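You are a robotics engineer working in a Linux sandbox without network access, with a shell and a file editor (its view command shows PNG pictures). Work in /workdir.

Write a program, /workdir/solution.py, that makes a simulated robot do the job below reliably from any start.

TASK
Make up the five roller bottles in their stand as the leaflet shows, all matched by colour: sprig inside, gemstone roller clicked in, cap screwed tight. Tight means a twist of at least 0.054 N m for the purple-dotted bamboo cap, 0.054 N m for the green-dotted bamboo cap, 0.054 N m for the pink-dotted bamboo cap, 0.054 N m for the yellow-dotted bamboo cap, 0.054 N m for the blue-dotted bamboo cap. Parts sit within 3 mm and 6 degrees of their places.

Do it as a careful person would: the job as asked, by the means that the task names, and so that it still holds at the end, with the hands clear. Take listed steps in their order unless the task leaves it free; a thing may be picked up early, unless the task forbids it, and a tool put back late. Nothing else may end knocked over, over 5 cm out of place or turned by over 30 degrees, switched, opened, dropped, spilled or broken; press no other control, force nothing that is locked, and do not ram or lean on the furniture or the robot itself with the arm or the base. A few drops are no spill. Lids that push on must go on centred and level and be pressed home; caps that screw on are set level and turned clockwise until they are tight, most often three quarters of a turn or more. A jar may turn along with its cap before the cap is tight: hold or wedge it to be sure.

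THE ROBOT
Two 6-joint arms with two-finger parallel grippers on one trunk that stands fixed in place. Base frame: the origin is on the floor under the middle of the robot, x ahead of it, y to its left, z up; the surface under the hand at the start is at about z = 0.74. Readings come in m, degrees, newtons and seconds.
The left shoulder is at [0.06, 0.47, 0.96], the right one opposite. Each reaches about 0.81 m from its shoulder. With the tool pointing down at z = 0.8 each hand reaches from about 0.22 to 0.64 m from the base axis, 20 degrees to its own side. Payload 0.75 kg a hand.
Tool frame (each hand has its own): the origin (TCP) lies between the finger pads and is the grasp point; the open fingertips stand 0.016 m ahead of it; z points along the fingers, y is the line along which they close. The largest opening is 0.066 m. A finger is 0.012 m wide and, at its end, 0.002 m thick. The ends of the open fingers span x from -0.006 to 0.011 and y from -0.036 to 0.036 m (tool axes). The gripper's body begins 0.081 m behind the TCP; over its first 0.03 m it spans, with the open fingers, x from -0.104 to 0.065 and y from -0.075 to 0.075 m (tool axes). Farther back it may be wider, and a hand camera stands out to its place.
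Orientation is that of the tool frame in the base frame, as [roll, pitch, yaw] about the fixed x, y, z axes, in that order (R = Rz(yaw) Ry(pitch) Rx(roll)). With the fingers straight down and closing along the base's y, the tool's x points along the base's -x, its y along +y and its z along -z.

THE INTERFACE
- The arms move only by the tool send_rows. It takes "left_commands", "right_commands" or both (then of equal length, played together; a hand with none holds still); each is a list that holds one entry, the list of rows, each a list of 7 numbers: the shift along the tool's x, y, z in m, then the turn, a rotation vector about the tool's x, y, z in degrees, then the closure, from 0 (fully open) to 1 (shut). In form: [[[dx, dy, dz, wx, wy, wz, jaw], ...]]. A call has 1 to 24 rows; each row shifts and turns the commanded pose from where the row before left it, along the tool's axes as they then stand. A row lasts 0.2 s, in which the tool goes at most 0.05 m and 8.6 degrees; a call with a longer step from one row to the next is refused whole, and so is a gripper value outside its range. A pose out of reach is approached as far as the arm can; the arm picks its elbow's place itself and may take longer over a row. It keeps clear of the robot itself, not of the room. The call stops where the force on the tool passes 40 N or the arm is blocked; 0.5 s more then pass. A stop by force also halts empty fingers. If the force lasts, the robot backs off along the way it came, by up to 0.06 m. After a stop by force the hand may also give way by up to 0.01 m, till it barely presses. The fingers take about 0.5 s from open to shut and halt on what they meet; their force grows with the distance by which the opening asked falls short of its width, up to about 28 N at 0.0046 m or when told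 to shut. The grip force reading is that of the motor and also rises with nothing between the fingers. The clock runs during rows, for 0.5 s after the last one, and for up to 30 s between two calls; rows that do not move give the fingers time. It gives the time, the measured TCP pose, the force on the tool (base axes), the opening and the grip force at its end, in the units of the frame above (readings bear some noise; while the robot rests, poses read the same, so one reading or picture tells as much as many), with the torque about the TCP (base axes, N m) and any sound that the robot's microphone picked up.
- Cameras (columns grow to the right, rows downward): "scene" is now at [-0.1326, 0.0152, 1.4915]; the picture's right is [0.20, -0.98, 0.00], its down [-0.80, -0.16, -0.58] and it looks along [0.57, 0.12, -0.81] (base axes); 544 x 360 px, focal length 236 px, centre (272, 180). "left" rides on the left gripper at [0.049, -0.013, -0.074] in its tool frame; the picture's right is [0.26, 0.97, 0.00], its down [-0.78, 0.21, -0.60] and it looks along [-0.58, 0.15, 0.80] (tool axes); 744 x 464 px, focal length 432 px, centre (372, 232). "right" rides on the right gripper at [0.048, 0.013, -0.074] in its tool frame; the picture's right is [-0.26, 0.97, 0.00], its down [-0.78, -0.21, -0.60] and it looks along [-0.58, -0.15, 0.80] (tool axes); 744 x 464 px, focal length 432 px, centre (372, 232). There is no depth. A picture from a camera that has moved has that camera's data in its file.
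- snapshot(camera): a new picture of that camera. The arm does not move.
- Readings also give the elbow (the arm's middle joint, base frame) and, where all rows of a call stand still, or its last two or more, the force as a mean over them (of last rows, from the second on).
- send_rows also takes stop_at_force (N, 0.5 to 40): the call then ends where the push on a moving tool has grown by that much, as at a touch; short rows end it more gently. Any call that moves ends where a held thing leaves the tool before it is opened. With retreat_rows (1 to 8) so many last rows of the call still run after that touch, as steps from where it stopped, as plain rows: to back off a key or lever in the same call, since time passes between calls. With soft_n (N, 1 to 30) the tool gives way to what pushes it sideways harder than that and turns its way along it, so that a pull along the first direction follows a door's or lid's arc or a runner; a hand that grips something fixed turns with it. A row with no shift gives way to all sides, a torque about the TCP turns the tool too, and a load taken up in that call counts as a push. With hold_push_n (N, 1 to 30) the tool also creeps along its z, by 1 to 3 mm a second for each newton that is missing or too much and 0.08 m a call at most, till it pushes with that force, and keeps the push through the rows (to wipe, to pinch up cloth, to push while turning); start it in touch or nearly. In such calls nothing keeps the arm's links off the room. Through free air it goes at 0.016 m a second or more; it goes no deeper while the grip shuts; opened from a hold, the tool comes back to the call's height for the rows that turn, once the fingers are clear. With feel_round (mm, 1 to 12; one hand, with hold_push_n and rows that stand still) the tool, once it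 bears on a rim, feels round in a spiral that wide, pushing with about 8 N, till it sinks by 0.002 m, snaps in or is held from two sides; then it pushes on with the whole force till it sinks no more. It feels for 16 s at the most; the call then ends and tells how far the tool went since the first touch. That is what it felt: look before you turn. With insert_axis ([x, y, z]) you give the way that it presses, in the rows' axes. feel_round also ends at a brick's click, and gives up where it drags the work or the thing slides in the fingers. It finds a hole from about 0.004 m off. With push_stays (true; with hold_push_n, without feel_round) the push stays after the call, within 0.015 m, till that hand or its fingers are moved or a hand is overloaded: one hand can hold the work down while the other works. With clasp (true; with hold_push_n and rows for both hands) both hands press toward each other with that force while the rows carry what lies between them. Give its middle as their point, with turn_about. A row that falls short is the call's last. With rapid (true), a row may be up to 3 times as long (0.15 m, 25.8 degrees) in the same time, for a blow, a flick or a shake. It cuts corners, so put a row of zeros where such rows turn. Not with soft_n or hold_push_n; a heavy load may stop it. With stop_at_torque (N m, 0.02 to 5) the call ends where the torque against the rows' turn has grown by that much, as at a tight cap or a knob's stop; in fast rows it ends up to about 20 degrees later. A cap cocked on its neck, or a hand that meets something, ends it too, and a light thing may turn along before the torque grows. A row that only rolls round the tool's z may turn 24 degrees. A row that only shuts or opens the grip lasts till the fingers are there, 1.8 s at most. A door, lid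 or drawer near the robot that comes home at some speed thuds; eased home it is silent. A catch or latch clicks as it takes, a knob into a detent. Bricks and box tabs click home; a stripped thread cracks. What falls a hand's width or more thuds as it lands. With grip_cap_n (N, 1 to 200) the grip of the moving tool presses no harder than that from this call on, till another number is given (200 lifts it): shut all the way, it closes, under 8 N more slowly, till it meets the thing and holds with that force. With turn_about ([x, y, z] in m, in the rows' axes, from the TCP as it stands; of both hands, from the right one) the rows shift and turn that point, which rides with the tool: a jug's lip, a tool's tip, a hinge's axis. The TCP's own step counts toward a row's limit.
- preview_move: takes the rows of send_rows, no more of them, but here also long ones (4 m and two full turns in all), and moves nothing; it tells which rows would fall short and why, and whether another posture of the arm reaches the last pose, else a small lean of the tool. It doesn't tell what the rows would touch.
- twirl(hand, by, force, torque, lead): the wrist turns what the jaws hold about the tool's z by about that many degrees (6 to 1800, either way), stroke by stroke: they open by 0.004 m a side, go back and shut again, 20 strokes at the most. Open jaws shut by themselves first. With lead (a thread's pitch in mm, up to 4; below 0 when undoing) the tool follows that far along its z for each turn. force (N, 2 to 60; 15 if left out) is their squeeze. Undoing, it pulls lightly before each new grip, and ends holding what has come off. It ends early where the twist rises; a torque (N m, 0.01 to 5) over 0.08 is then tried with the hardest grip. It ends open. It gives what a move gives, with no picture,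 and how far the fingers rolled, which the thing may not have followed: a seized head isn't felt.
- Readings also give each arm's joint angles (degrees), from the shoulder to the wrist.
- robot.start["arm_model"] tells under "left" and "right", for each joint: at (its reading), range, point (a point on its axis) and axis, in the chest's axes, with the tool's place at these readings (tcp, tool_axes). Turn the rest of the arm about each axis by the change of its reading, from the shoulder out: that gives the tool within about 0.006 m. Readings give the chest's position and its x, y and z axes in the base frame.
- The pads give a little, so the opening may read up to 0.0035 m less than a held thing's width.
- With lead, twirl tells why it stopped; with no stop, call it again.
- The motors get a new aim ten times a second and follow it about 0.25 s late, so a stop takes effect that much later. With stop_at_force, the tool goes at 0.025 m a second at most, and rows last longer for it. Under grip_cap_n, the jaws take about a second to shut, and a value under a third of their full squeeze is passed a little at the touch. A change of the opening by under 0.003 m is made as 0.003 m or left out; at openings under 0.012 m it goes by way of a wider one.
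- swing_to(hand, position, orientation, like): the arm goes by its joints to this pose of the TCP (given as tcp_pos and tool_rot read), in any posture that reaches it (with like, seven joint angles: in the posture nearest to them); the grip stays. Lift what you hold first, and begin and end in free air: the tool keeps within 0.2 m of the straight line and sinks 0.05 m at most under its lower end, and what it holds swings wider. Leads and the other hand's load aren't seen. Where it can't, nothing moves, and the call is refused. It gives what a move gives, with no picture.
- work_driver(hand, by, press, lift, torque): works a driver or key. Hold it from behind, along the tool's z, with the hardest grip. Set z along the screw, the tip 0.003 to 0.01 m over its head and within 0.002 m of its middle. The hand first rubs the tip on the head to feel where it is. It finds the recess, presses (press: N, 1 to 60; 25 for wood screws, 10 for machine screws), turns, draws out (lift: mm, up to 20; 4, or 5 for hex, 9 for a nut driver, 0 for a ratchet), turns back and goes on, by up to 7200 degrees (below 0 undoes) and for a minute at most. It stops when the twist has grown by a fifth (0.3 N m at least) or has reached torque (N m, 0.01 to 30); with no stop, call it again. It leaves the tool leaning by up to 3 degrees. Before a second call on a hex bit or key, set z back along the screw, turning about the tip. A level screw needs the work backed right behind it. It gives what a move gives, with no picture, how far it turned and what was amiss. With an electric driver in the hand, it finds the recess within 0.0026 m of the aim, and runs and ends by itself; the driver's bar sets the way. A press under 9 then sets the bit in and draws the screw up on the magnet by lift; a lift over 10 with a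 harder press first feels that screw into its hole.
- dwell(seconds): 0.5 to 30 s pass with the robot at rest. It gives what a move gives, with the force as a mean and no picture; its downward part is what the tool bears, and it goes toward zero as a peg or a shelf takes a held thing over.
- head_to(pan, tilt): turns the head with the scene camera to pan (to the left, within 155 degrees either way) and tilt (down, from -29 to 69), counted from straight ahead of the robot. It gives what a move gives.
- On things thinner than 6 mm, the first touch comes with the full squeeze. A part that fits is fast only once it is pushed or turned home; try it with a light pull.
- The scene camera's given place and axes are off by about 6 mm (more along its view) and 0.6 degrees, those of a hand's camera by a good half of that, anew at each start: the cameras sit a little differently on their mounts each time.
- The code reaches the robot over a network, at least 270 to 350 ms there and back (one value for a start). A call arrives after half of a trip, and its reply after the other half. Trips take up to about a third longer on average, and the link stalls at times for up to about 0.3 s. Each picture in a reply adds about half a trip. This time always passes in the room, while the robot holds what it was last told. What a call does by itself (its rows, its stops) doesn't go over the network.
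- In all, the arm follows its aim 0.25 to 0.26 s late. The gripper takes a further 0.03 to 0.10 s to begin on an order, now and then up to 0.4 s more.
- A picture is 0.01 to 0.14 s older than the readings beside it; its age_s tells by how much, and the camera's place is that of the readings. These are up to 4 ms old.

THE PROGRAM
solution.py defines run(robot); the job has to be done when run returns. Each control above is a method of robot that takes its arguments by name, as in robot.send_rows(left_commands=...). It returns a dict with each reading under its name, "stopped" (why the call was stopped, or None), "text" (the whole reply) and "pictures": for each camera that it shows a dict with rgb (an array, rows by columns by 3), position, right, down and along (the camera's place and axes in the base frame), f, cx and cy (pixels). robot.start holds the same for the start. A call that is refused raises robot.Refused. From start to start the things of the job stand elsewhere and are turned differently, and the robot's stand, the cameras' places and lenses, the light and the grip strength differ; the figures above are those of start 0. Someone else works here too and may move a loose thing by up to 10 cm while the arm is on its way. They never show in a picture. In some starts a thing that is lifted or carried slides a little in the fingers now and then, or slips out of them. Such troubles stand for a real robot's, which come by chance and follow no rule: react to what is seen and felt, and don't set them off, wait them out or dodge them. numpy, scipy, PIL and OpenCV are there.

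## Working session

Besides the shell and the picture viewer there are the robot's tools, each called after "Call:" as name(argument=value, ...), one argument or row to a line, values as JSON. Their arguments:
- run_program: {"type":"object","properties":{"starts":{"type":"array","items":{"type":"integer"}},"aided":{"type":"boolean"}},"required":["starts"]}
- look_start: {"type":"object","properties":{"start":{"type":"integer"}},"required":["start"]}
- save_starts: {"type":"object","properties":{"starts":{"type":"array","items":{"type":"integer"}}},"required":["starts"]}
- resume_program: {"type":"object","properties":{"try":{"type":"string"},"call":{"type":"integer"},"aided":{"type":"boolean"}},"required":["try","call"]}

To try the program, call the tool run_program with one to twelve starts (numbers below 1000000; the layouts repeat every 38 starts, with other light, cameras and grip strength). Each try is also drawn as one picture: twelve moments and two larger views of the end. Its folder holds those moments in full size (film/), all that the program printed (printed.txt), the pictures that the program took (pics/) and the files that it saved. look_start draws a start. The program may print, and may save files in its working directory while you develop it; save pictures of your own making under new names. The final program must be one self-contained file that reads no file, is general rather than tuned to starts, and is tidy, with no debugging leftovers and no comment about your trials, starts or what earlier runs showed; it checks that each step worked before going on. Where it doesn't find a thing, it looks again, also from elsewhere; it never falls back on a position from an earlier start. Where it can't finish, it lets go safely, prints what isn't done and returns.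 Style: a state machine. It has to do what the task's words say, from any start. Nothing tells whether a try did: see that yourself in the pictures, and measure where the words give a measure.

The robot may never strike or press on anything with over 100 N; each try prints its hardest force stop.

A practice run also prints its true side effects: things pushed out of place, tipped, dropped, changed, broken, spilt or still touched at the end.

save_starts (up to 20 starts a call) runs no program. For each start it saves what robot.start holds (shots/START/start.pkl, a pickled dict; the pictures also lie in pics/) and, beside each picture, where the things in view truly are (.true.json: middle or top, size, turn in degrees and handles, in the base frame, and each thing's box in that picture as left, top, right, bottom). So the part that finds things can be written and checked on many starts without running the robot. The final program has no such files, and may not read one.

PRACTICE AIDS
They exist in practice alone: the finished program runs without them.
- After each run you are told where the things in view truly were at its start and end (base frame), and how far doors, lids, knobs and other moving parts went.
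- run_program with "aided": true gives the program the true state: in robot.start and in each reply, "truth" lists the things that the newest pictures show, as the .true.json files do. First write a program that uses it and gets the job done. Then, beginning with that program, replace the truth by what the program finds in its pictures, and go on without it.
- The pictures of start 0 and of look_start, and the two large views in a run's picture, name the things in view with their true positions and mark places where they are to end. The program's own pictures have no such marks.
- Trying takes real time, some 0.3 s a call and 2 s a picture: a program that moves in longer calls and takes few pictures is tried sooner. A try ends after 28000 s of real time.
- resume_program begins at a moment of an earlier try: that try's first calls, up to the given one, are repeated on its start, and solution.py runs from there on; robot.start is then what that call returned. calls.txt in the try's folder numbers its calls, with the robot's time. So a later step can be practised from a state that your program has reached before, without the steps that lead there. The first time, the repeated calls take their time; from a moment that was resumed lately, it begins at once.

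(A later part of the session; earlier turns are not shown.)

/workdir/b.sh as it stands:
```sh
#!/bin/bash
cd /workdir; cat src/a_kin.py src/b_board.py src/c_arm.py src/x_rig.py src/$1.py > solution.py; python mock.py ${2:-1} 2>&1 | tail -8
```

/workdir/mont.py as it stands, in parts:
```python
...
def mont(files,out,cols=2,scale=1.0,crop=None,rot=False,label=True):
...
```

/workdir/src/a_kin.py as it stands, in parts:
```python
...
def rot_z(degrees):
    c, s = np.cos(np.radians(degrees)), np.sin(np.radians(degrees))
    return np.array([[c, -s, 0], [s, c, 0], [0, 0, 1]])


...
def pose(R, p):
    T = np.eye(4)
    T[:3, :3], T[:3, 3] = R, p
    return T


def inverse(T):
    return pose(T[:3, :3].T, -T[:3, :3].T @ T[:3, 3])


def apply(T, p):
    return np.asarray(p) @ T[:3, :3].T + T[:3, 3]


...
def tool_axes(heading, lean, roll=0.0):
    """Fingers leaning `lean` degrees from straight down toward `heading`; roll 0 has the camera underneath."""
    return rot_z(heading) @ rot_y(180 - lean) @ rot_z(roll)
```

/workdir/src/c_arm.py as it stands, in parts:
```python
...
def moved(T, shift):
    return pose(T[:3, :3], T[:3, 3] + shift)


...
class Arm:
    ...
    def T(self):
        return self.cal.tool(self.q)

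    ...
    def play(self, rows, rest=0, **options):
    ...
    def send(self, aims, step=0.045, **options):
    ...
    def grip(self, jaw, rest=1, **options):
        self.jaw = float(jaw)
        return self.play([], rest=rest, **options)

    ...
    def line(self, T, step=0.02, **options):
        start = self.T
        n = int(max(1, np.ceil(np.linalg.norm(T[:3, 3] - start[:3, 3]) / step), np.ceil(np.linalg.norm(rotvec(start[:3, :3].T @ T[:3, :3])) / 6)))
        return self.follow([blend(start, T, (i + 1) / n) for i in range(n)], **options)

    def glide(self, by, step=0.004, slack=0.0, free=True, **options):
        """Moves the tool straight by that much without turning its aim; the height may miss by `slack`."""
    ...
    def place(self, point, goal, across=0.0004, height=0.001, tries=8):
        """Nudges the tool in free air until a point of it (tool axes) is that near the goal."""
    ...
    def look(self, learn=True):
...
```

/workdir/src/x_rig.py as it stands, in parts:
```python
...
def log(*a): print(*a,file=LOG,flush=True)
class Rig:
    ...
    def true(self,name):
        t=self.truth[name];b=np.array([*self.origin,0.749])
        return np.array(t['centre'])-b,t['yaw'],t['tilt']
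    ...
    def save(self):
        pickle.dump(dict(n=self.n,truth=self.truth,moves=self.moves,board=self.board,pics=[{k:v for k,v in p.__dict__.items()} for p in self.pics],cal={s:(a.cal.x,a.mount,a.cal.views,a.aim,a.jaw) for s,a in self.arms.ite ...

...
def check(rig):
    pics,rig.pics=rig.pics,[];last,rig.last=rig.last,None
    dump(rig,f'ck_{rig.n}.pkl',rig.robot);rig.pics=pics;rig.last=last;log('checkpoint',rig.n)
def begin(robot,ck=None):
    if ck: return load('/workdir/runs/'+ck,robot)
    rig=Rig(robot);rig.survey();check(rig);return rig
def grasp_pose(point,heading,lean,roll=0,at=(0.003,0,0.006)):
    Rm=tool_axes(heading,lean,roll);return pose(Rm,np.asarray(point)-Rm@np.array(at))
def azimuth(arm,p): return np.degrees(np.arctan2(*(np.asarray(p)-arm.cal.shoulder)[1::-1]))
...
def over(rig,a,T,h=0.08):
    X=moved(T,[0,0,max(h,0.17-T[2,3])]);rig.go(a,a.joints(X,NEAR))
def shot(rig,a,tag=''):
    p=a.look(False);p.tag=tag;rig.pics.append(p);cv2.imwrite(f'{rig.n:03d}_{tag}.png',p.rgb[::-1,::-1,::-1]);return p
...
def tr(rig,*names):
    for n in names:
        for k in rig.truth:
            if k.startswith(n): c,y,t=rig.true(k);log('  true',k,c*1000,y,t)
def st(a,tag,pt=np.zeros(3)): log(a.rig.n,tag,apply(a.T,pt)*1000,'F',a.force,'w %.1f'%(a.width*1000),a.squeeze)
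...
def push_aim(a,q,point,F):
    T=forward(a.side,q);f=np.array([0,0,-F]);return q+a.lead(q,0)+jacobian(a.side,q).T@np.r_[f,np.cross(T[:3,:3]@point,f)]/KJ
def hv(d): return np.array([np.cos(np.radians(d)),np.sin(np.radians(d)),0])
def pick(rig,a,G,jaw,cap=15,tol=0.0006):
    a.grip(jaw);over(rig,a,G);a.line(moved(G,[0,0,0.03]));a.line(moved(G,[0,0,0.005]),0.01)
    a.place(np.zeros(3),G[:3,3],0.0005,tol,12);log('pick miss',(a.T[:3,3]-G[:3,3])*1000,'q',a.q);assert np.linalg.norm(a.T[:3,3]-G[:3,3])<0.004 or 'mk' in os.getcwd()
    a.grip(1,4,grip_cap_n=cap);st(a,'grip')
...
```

View /workdir/v/m.png

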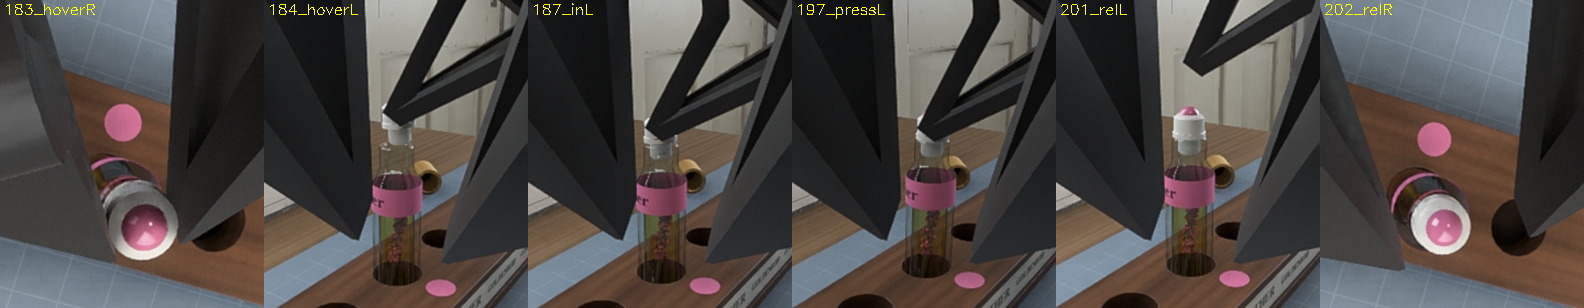

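```bash
cd /workdir; cat > src/x12.py <<'E'
def run(robot):
    rig=begin(robot,'021_start1/ck_202.pkl');L,R=rig.arms['left'],rig.arms['right']
    names=('pink-d','heather r','rose q')
    try:
        top=np.array([0.045,0,0.094]);c=np.array([-0.036,-0.264,0.0115]);d=hv(-140)
        R.line(moved(R.T,[0,0,0.06]));at=np.array([0.003,0,0.007])
        pick(rig,R,grasp_pose(c,40,0,at=at),0.4);H=R.T;shot(rig,R,'held0');R.line(moved(R.T,[0,0,0.06]))
        c2=np.array([-0.03,-0.05,0.0115]);M=pose(rot_z(40),c2-rot_z(40)@c);X=M@H;R.line(moved(X,[0,0,0.06]));R.line(moved(X,[0,0,0.006]));R.place(np.zeros(3),X[:3,3]+[0,0,0.0005],0.001,0.0007)
        M=R.T@inverse(H);c=apply(M,c);d=M[:3,:3]@d;log('put',c*1000,d);R.grip(0.4,3);R.line(moved(R.T,[0,0,0.03]));shot(rig,R,'put');tr(rig,'pink-d');c=rig.true('pink-dotted bamboo cap')[0];c[2]=0.0115;R.line(moved(R.T,[0,0,0.08]))
        at=np.array([0.003,0,0.008]);pick(rig,R,grasp_pose(c+d*0.005,np.degrees(np.arctan2(-d[1],-d[0])),52,at=at),0.4);shot(rig,R,'held');tr(rig,'pink-d')
        foot=apply(inverse(R.T),c-d*0.015);foot[1]=0;log('foot',foot*1000)
        R.line(moved(R.T,[0,0,0.14]))
        Rm=tool_axes(azimuth(R,top)-22,38,180);P=pose(Rm,top-Rm@foot);over(rig,R,P,0.06);R.line(moved(P,[0,0,0.022]))
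        R.place(foot,top+[0,0,0.017],0.0005,0.0015);st(R,'hover',foot);shot(rig,R,'hoverR');shot(rig,L,'hoverL');tr(rig,*names);rig.foot=foot;check(rig)
        for k in range(12):
            e=top-apply(R.T,foot);R.glide(np.r_[e[:2]*0.4,-0.0035],free=False,rest=2);st(R,'down',foot)
            if R.force[2]>3: break
        shot(rig,L,'inL');tr(rig,*names);q0=R.q.copy()
        for F in (3,6):
            r=R.send([push_aim(R,q0,foot,F)],rest=3);st(R,'press %d'%F,foot)
        shot(rig,L,'pressL');tr(rig,*names);check(rig)
        R.send([push_aim(R,R.q,foot,0)],rest=2);R.grip(0.4,3);R.line(moved(R.T,[0,0,0.04]));shot(rig,L,'relL');tr(rig,*names);check(rig)
        c=rig.true('pink-dotted bamboo cap')[0];pick(rig,R,grasp_pose(c+[0,0,0.005],135,0,at=at),0.4,20);shot(rig,L,'regrip');tr(rig,*names);check(rig)
        pt=at;q0=R.q.copy();R.send([push_aim(R,q0,pt,4)],rest=2)
        for k in range(10):
            r=R.play([[0,0,0,0,0,12.,1]]*2,rest=2);st(R,'turn %d'%(24*k+24));log('   M',R.torque,'q6 %.1f'%R.q[5]);R.look(False);tr(rig,'pink-d','heather r')
        shot(rig,L,'end')
    finally: rig.save()
E
./b.sh x12; grep -E "pick miss|q6" /tmp/mk/log.txt | head -5;  grep -E "q6" /tmp/mk/log.txt | tail -1
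```

```text
calls 105
pick miss [ 2.07 -0.66 -3.75] q [ 33.84  22.55 123.87   2.72  31.65  -8.37]
pick miss [-1.93 -1.79  0.09] q [  5.01  30.29 142.64 -77.6  -52.39   6.68]
pick miss [3.47 0.25 1.42] q [  34.15   20.31  124.34    2.63   33.41 -102.96]
   M [ 0.03 -0.01 -0.04] q6 -78.8
   M [ 0.03 -0.01 -0.04] q6 -54.8
   M [ 0.03 -0.01 -0.04] q6 137.2
```

```bash
cd /workdir; sed -i "s/c=rig.true('pink-dotted bamboo cap')\[0\];pick/at=np.array([0,0,0.005]);c=rig.true('pink-dotted bamboo cap')[0];pick/" src/x12.py; ./b.sh x12
```

```text
calls 105
```

Call:
resume_program(
  try="runs/021_start1",
  call=202,
  aided=true,
)

```text
start 1: the program ran to its end; ended at 387 s after 98 calls; force stops 0; side effects: rb cap2 is still touched; picture: runs/022_start1/film.png
truly, at the start (base frame, m): lavender roller bottle middle [0.362, 0.292, 0.793], turned -107.0 degrees; lavender sprig middle [0.3, 0.229, 0.78], turned -90.0 degrees; rosemary roller bottle middle [0.484, 0.263, 0.793], turned -27.0 degrees; heather roller bottle middle [0.512, 0.149, 0.793], turned 118.0 degrees; heather sprig middle [0.3, 0.193, 0.78], turned -90.0 degrees; goldenrod roller bottle middle [0.354, 0.139, 0.793], turned -102.0 degrees; goldenrod sprig middle [0.3, 0.265, 0.78], turned -90.0 degrees; cornflower roller bottle middle [0.484, 0.219, 0.793], turned 97.0 degrees; amethyst roller ball middle [0.554, -0.202, 0.747], turned -60.0 degrees; purple-dotted bamboo cap middle [0.509, -0.189, 0.76], turned 44.0 degrees; jade roller ball middle [0.423, -0.32, 0.756], turned -34.0 degrees; green-dotted bamboo cap middle [0.443, -0.28, 0.761], turned -109.0 degrees; pink-dotted bamboo cap middle [0.339, -0.28, 0.761], turned -48.0 degrees; citrine roller ball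 middle [0.291, -0.389, 0.747], turned -141.0 degrees; yellow-dotted bamboo cap middle [0.434, -0.223, 0.761], turned 74.0 degrees; lapis roller ball middle [0.473, -0.33, 0.756], turned -50.0 degrees
truly, at the end (base frame, m): lavender roller bottle middle [0.362, 0.292, 0.793], turned -107.0 degrees; heather roller bottle middle [0.42, -0.015, 0.799], turned -66.0 degrees; heather sprig middle [0.42, -0.016, 0.79], turned 122.0 degrees; purple-dotted bamboo cap middle [0.51, -0.189, 0.76], turned 40.0 degrees; green-dotted bamboo cap middle [0.443, -0.28, 0.761], turned -109.0 degrees; pink-dotted bamboo cap middle [0.421, -0.013, 0.851], turned -43.0 degrees; yellow-dotted bamboo cap middle [0.434, -0.223, 0.761], turned 74.0 degrees; blue-dotted bamboo cap middle [0.384, -0.163, 0.761], turned -171.0 degrees; roller bottle stand middle [0.415, -0.015, 0.763], turned -90.0 degrees; blue work board middle [0.375, -0.015, 0.753], turned -90.0 degrees; roller bottle leaflet middle [0.681, 0.046, 0.873], turned -88.0 degrees
```

```bash
cd /workdir; cat runs/022_start1/log.txt | sed 's/  */ /g; s/-dotted bamboo//; s/heather roller //; s/rose quartz roller//; s/true //' | tr '\n' '|' | sed 's/|\([0-9pc]\)/\n\1/g'; python -c "
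from mont import mont
import glob
mont(sorted(glob.glob('runs/022_start1/[0-9]*.png'))[2:],'v/m.png',8,0.85,[252,60,492,380])"
```

```text
pick miss [-0.25 0.19 -0.39] q [ 34.56 21.9 124.02 1.58 32.35 -7.99]
218 grip [ -33.86 -262.38 18.11] F [0.07 0.25 0.92] w 22.1 12.5
put [-30.69 -50.67 12.17] [-0.18 -0.98 0.01]| pink cap [-31. -50. 12.] -10.0 90
pick miss [ 0.11 -0.22 -0.24] q [ 43.45 36.29 120.54 -51.28 -37.61 21.02]
237 grip [-33.16 -58.65 18.5 ] F [0.49 0.16 1.75] w 22.1 12.7| pink cap [-32. -50. 11.] -11.0 90|foot [-8.93 0. 23.28]|swing refused [ 43.69 13.2 120.69 -86.68 -29.09 63. ] [ 57.59 25.17 88.45 -27.96 33.46 -134.64] it found no way there; nothing moved| by rows [ 57.81 25.06 88.5 -27.39 33.52 -135.21]
250 hover [ 45.66 0.09 112.71] F [-0.7 -0.9 -0.6] w 22.1 13.2| pink cap [ 45. 0. 127.] -163.0 1| bottle [45. 0. 50.] 114.0 0|  ball [45. 0. 97.] -167.0 0
checkpoint 252
253 down [ 46.25 0.66 108.99] F [0.29 0.21 0.77] w 22.1 12.2
254 down [ 44.87 1.12 104.55] F [0.01 0.06 1.47] w 22.1 13.3
255 down [ 44.58 1.79 102.13] F [0.21 0.17 1.2 ] w 22.1 12.9
256 down [45.32 1.1 98.34] F [-0.22 0.02 1.34] w 22.1 12.9
257 down [45.55 1.17 94.06] F [0. 0.06 1.23] w 22.1 13.3
258 down [45.46 0.92 89.65] F [0.3 0.11 1.16] w 22.1 12.4
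259 down [46.12 0.78 87.33] F [-0.07 0.09 2.76] w 22.1 13.2
260 down [46.93 1.7 87.23] F [-2.51 -3.77 4.41] w 22.1 12.9| pink cap [ 47. 1. 102.] -163.0 1| bottle [46. 1. 50.] 114.0 1|  ball [46. 1. 97.] -167.0 1
262 press 3 [46.62 1.68 87.27] F [-0.26 -1.6 3.52] w 22.1 12.6
263 press 6 [46.49 1.42 87.05] F [0.92 1.48 6.15] w 22.1 12.6| pink cap [ 46. 1. 102.] -164.0 1| bottle [46. 1. 50.] 113.0 1|  ball [46. 1. 97.] -167.0 1
checkpoint 264| pink cap [ 46. 1. 102.] -164.0 0| bottle [46. 1. 50.] 113.0 0|  ball [46. 1. 97.] -167.0 1
checkpoint 268
pick miss [-0.36 0.18 0.41] q [ 51.45 55.51 37.9 2.04 85.8 -85.69]
276 grip [ 46.13 1.5 115.12] F [-2.85 -3.56 0.08] w 22.4 19.1| pink cap [ 46. 0. 103.] -164.0 1| bottle [45. 0. 51.] 113.0 1|  ball [46. 1. 97.] -167.0 1
checkpoint 277
279 turn 24 [ 47.02 2.11 116.73] F [0.2 0.18 0.08] w 22.4 19.1| M [-0.05 0.06 -0.03] q6 -61.9| pink cap [ 46. 1. 104.] 173.0 1| bottle [46. 1. 52.] 90.0 1
281 turn 48 [ 46.91 1.79 113.95] F [2.14 3.19 4.35] w 22.4 19.1| M [-0.06 0.05 0.03] q6 -37.8| pink cap [ 46. 0. 102.] 149.0 1| bottle [45. 0. 50.] 66.0 1
283 turn 72 [ 46.53 1.4 114.85] F [-0.85 -0.43 -0.07] w 22.4 19.0| M [-0.02 0.01 0.03] q6 -13.7| pink cap [ 45. 0. 103.] 124.0 1| bottle [45. 0. 51.] 50.0 1
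285 turn 96 [ 46.82 1.89 113.95] F [0.62 1. 2.6 ] w 22.4 18.9| M [-0.02 -0.04 0.07] q6 10.0| pink cap [ 45. 1. 102.] 101.0 1| bottle [45. 0. 50.] 31.0 1
287 turn 120 [ 46.04 1.2 113.76] F [2.36 3.03 4.29] w 22.4 18.8| M [-0.09 0.08 0. ] q6 34.1| pink cap [ 45. 0. 102.] 77.0 1| bottle [45. 0. 50.] 18.0 1
289 turn 144 [ 45.34 1.58 113.56] F [0.35 0.65 1.29] w 22.4 19.2| M [ 0.03 -0.08 -0.01] q6 58.1| pink cap [ 44. 1. 102.] 53.0 1| bottle [44. 0. 50.] 14.0 1
291 turn 168 [ 45.54 2.08 113.54] F [3.06 4.39 2.43] w 22.4 19.0| M [-0.01 0.06 0.02] q6 82.1| pink cap [ 44. 1. 102.] 29.0 1| bottle [44. 0. 50.] 2.0 1
293 turn 192 [ 45.71 2.09 118.24] F [-3.73 -4.07 -0.91] w 22.4 18.7| M [ 0.13 -0.01 -0.03] q6 106.3| pink cap [ 45. 2. 106.] 5.0 2| bottle [45. 0. 55.] -18.0 2
295 turn 216 [ 46.01 2.17 113.73] F [ 0.34 1.17 -0.27] w 22.4 18.9| M [-0.02 0. -0.01] q6 130.1| pink cap [ 45. 2. 102.] -19.0 2| bottle [44. 0. 50.] -42.0 2
297 turn 240 [ 46.43 2.48 113.63] F [0.86 1.62 2.83] w 22.4 19.2| M [-0.14 0.11 -0.01] q6 154.2| pink cap [ 46. 2. 102.] -43.0 2| bottle [45. 0. 50.] -66.0 2|
```

View /workdir/v/m.png

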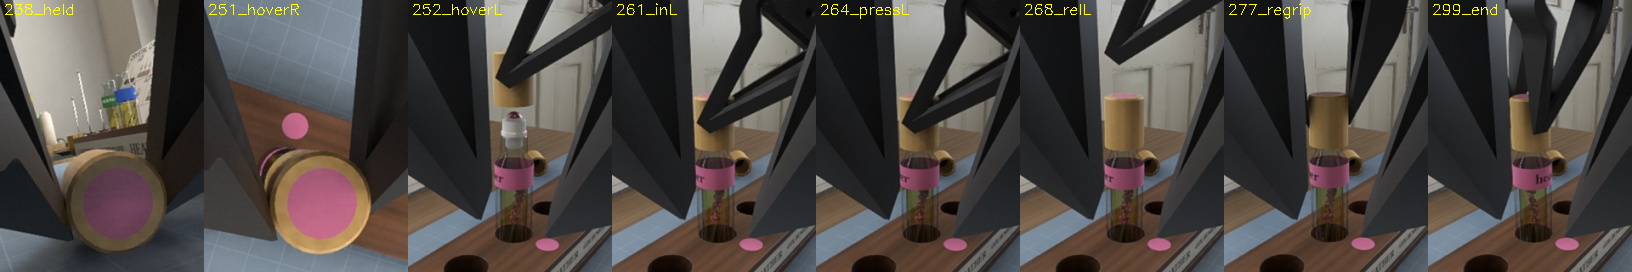

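```bash
cd /workdir; cat > src/x13.py <<'E'
def run(robot):
    rig=begin(robot,'022_start1/ck_277.pkl');L,R=rig.arms['left'],rig.arms['right']
    pt=np.array([0,0,0.005])
    def rel():
        R.look(False);c=rig.true('pink-dotted bamboo cap');b=rig.true('heather roller bottle');return 'capz %.0f cap %d bottle %d rel %d'%(c[0][2]*1000,c[1],b[1],(-277-(c[1]-b[1]))%360)
    try:
        q0=R.q.copy()
        for F in (10,10,20,30):
            R.grip(1,3,grip_cap_n=200);q0[5]=R.q[5];R.send([push_aim(R,q0,pt,F)],rest=2);R.send([push_aim(R,q0,pt,F)],rest=2)
            for k in range(8):
                M=[]
                for i in range(3): r=R.play([[0,0,0,0,0,10.,1]]);M.append(R.torque[2])
                log(F,'p',(R.T[:3,3]*1000).round(1),'F',R.force.round(1),'M',np.array(M),rel())
            R.aim[5]+=240;q0[5]=R.q[5];R.send([push_aim(R,q0,pt,0)],rest=1);R.grip(0.4,3);R.play([[0,0,0,0,0,-20.,0.4]]*12);R.aim[5]-=240
        M=[]
        for i in range(12): r=R.play([[0,0,0,0,0,10.,0.4]]);M.append(R.torque[2])
        log('free',np.array(M));log(rel())
    finally: rig.save()
E
./b.sh x13
```

```text
calls 132
```

Call:
resume_program(
  try="runs/022_start1",
  call=277,
  aided=true,
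)

```text
start 1: the program ran to its end; ended at 532 s after 165 calls; force stops 0; side effects: none; picture: runs/023_start1/film.png
truly, at the start (base frame, m): lavender roller bottle middle [0.362, 0.292, 0.793], turned -107.0 degrees; lavender sprig middle [0.3, 0.229, 0.78], turned -90.0 degrees; rosemary roller bottle middle [0.484, 0.263, 0.793], turned -27.0 degrees; heather roller bottle middle [0.512, 0.149, 0.793], turned 118.0 degrees; heather sprig middle [0.3, 0.193, 0.78], turned -90.0 degrees; goldenrod roller bottle middle [0.354, 0.139, 0.793], turned -102.0 degrees; goldenrod sprig middle [0.3, 0.265, 0.78], turned -90.0 degrees; cornflower roller bottle middle [0.484, 0.219, 0.793], turned 97.0 degrees; amethyst roller ball middle [0.554, -0.202, 0.747], turned -60.0 degrees; purple-dotted bamboo cap middle [0.509, -0.189, 0.76], turned 44.0 degrees; jade roller ball middle [0.423, -0.32, 0.756], turned -34.0 degrees; green-dotted bamboo cap middle [0.443, -0.28, 0.761], turned -109.0 degrees; pink-dotted bamboo cap middle [0.339, -0.28, 0.761], turned -48.0 degrees; citrine roller ball middle [0.291, -0.389, 0.747], turned -141.0 degrees; yellow-dotted bamboo cap middle [0.434, -0.223, 0.761], turned 74.0 degrees; lapis roller ball middle [0.473, -0.33, 0.756], turned -50.0 degrees
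truly, at the end (base frame, m): lavender roller bottle middle [0.362, 0.292, 0.793], turned -107.0 degrees; heather roller bottle middle [0.419, -0.017, 0.799], turned 70.0 degrees; heather sprig middle [0.418, -0.016, 0.79], turned -89.0 degrees; amethyst roller ball middle [0.554, -0.202, 0.747], turned -60.0 degrees; purple-dotted bamboo cap middle [0.509, -0.189, 0.76], turned 40.0 degrees; green-dotted bamboo cap middle [0.443, -0.28, 0.761], turned -109.0 degrees; pink-dotted bamboo cap middle [0.419, -0.017, 0.846], turned -26.0 degrees; yellow-dotted bamboo cap middle [0.434, -0.223, 0.761], turned 74.0 degrees; blue-dotted bamboo cap middle [0.383, -0.163, 0.761], turned -171.0 degrees; roller bottle stand middle [0.414, -0.018, 0.763], turned -90.0 degrees; blue work board middle [0.375, -0.015, 0.753], turned -90.0 degrees; roller bottle leaflet middle [0.681, 0.046, 0.873], turned -88.0 degrees
```

```bash
cd /workdir; cat runs/023_start1/log.txt | sed 's/  */ /g'
```

```text
10 p [ 46.3 2.1 114.4] F [1. 1.8 7.6] M [ 0.02 0.02 -0.01] capz 102 cap 167 bottle 112 rel 28
10 p [ 46. 1.6 114.1] F [0.2 0.1 8.5] M [ 0.02 0.02 -0.01] capz 101 cap 137 bottle 111 rel 57
10 p [ 45.3 1.1 114. ] F [-2.7 -3.7 3.8] M [ 0.04 -0.01 0. ] capz 101 cap 107 bottle 109 rel 85
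10 p [ 45.5 2. 113.8] F [-2.7 -3. 4.7] M [ 0.07 -0.01 0.03] capz 101 cap 77 bottle 108 rel 114
10 p [ 45.5 2.4 113.5] F [1. 2. 7.9] M [0.05 0.01 0.05] capz 101 cap 47 bottle 105 rel 141
10 p [ 45.6 2.9 113.6] F [0.4 2.3 7.1] M [0.02 0.02 0.07] capz 101 cap 18 bottle 103 rel 168
10 p [ 45.8 2.6 113.2] F [2.1 3. 8.9] M [ 0.02 -0.02 0.03] capz 100 cap -13 bottle 102 rel 198
10 p [ 45.9 0.9 112.9] F [-2.5 -3.5 4.4] M [0.04 0.03 0.03] capz 100 cap -42 bottle 101 rel 226
10 p [ 46.7 0.7 115.9] F [0.9 1.1 9.9] M [-0.03 0.02 0.05] capz 100 cap -72 bottle 99 rel 254
10 p [ 46.9 1.1 115.4] F [ 2.2 3.4 12.1] M [0. 0. 0.09] capz 100 cap -101 bottle 97 rel 281
10 p [ 46.6 1.2 115. ] F [0.1 1.1 8.8] M [ 0.03 -0.01 0.04] capz 99 cap -131 bottle 96 rel 310
10 p [ 46.2 1.6 114.8] F [ 1.5 2. 10.7] M [-0.01 0.01 0.05] capz 99 cap -161 bottle 95 rel 339
10 p [ 45.7 1.7 114.4] F [0.2 1.2 6.6] M [0.01 0.01 0. ] capz 99 cap 169 bottle 94 rel 8
10 p [ 45.8 2.6 114.2] F [ 3. 3.2 11. ] M [-0.02 -0.01 0.03] capz 99 cap 140 bottle 92 rel 35
10 p [ 46.1 2.2 114. ] F [1.9 3.3 9.8] M [ 0.04 -0.01 0.05] capz 98 cap 110 bottle 90 rel 63
10 p [ 46. 0.4 113.7] F [-1.8 -0.7 3.9] M [0. 0.05 0. ] capz 98 cap 80 bottle 88 rel 91
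20 p [ 46. -0.7 109.8] F [-1.2 -1.2 13.6] M [-0.04 0. -0.02] capz 98 cap 59 bottle 90 rel 114
20 p [ 46. -0.6 109.2] F [ 2.7 2.7 16.1] M [0.01 0.04 0. ] capz 98 cap 30 bottle 89 rel 142
20 p [ 45.2 -0.2 108.5] F [ 1. 2.2 16.6] M [0.03 0.04 0.06] capz 97 cap 1 bottle 86 rel 168
20 p [ 45.3 0.9 107.8] F [ 3.6 2.4 16.7] M [0.1 0.03 0.08] capz 97 cap -28 bottle 67 rel 178
20 p [ 44.7 0.8 107.4] F [ 0.8 2. 12.4] M [0.08 0.07 0.13] capz 97 cap -57 bottle 39 rel 179
20 p [ 45.1 1.5 107.6] F [-1.4 -1.8 11.1] M [0.06 0.1 0.09] capz 97 cap -87 bottle 9 rel 179
20 p [ 45.5 -0.3 106.8] F [-1.1 -1.8 12.3] M [0.09 0.08 0.06] capz 97 cap -117 bottle -21 rel 179
20 p [ 45.5 -1. 106.6] F [-1.3 -2.1 10.7] M [0.1 0.14 0.01] capz 97 cap -147 bottle -51 rel 179
30 p [45.6 -2.2 97.8] F [ 3.4 4.8 16.3] M [0.14 0.06 0.09] capz 97 cap -176 bottle -80 rel 179
30 p [45.5 -5.3 94.7] F [ 2.4 4.9 16.5] M [0.06 0.08 0.14] capz 98 cap 156 bottle -108 rel 179
30 p [43. -3.8 94.4] F [ 1.3 2.6 15.4] M [0.1 0.07 0.18] capz 98 cap 126 bottle -138 rel 179
30 p [40.2 -1.7 94.1] F [-1.6 -0.4 14.2] M [0.12 0.13 0.14] capz 98 cap 97 bottle -167 rel 179
30 p [38.3 1.3 94. ] F [ 1.8 3.9 12.5] M [0.14 0.15 0.17] capz 98 cap 68 bottle 164 rel 179
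30 p [41.8 -0.4 93.9] F [ 2.1 2.9 12.4] M [0.25 0.15 0.11] capz 97 cap 35 bottle 131 rel 179
30 p [43.3 -0.9 93.8] F [ 4.9 5.7 13.6] M [0.1 0.05 0.12] capz 97 cap 4 bottle 100 rel 179
30 p [44.6 -2.6 93.6] F [ 4.7 5.6 14.8] M [0.15 0.09 0.13] capz 98 cap -27 bottle 70 rel 180
free [ 0.03 0.02 0.01 -0.01 -0.02 0.02 0.03 0.01 0. 0. 0.02 0.05]
capz 97 cap -26 bottle 70 rel 179
```

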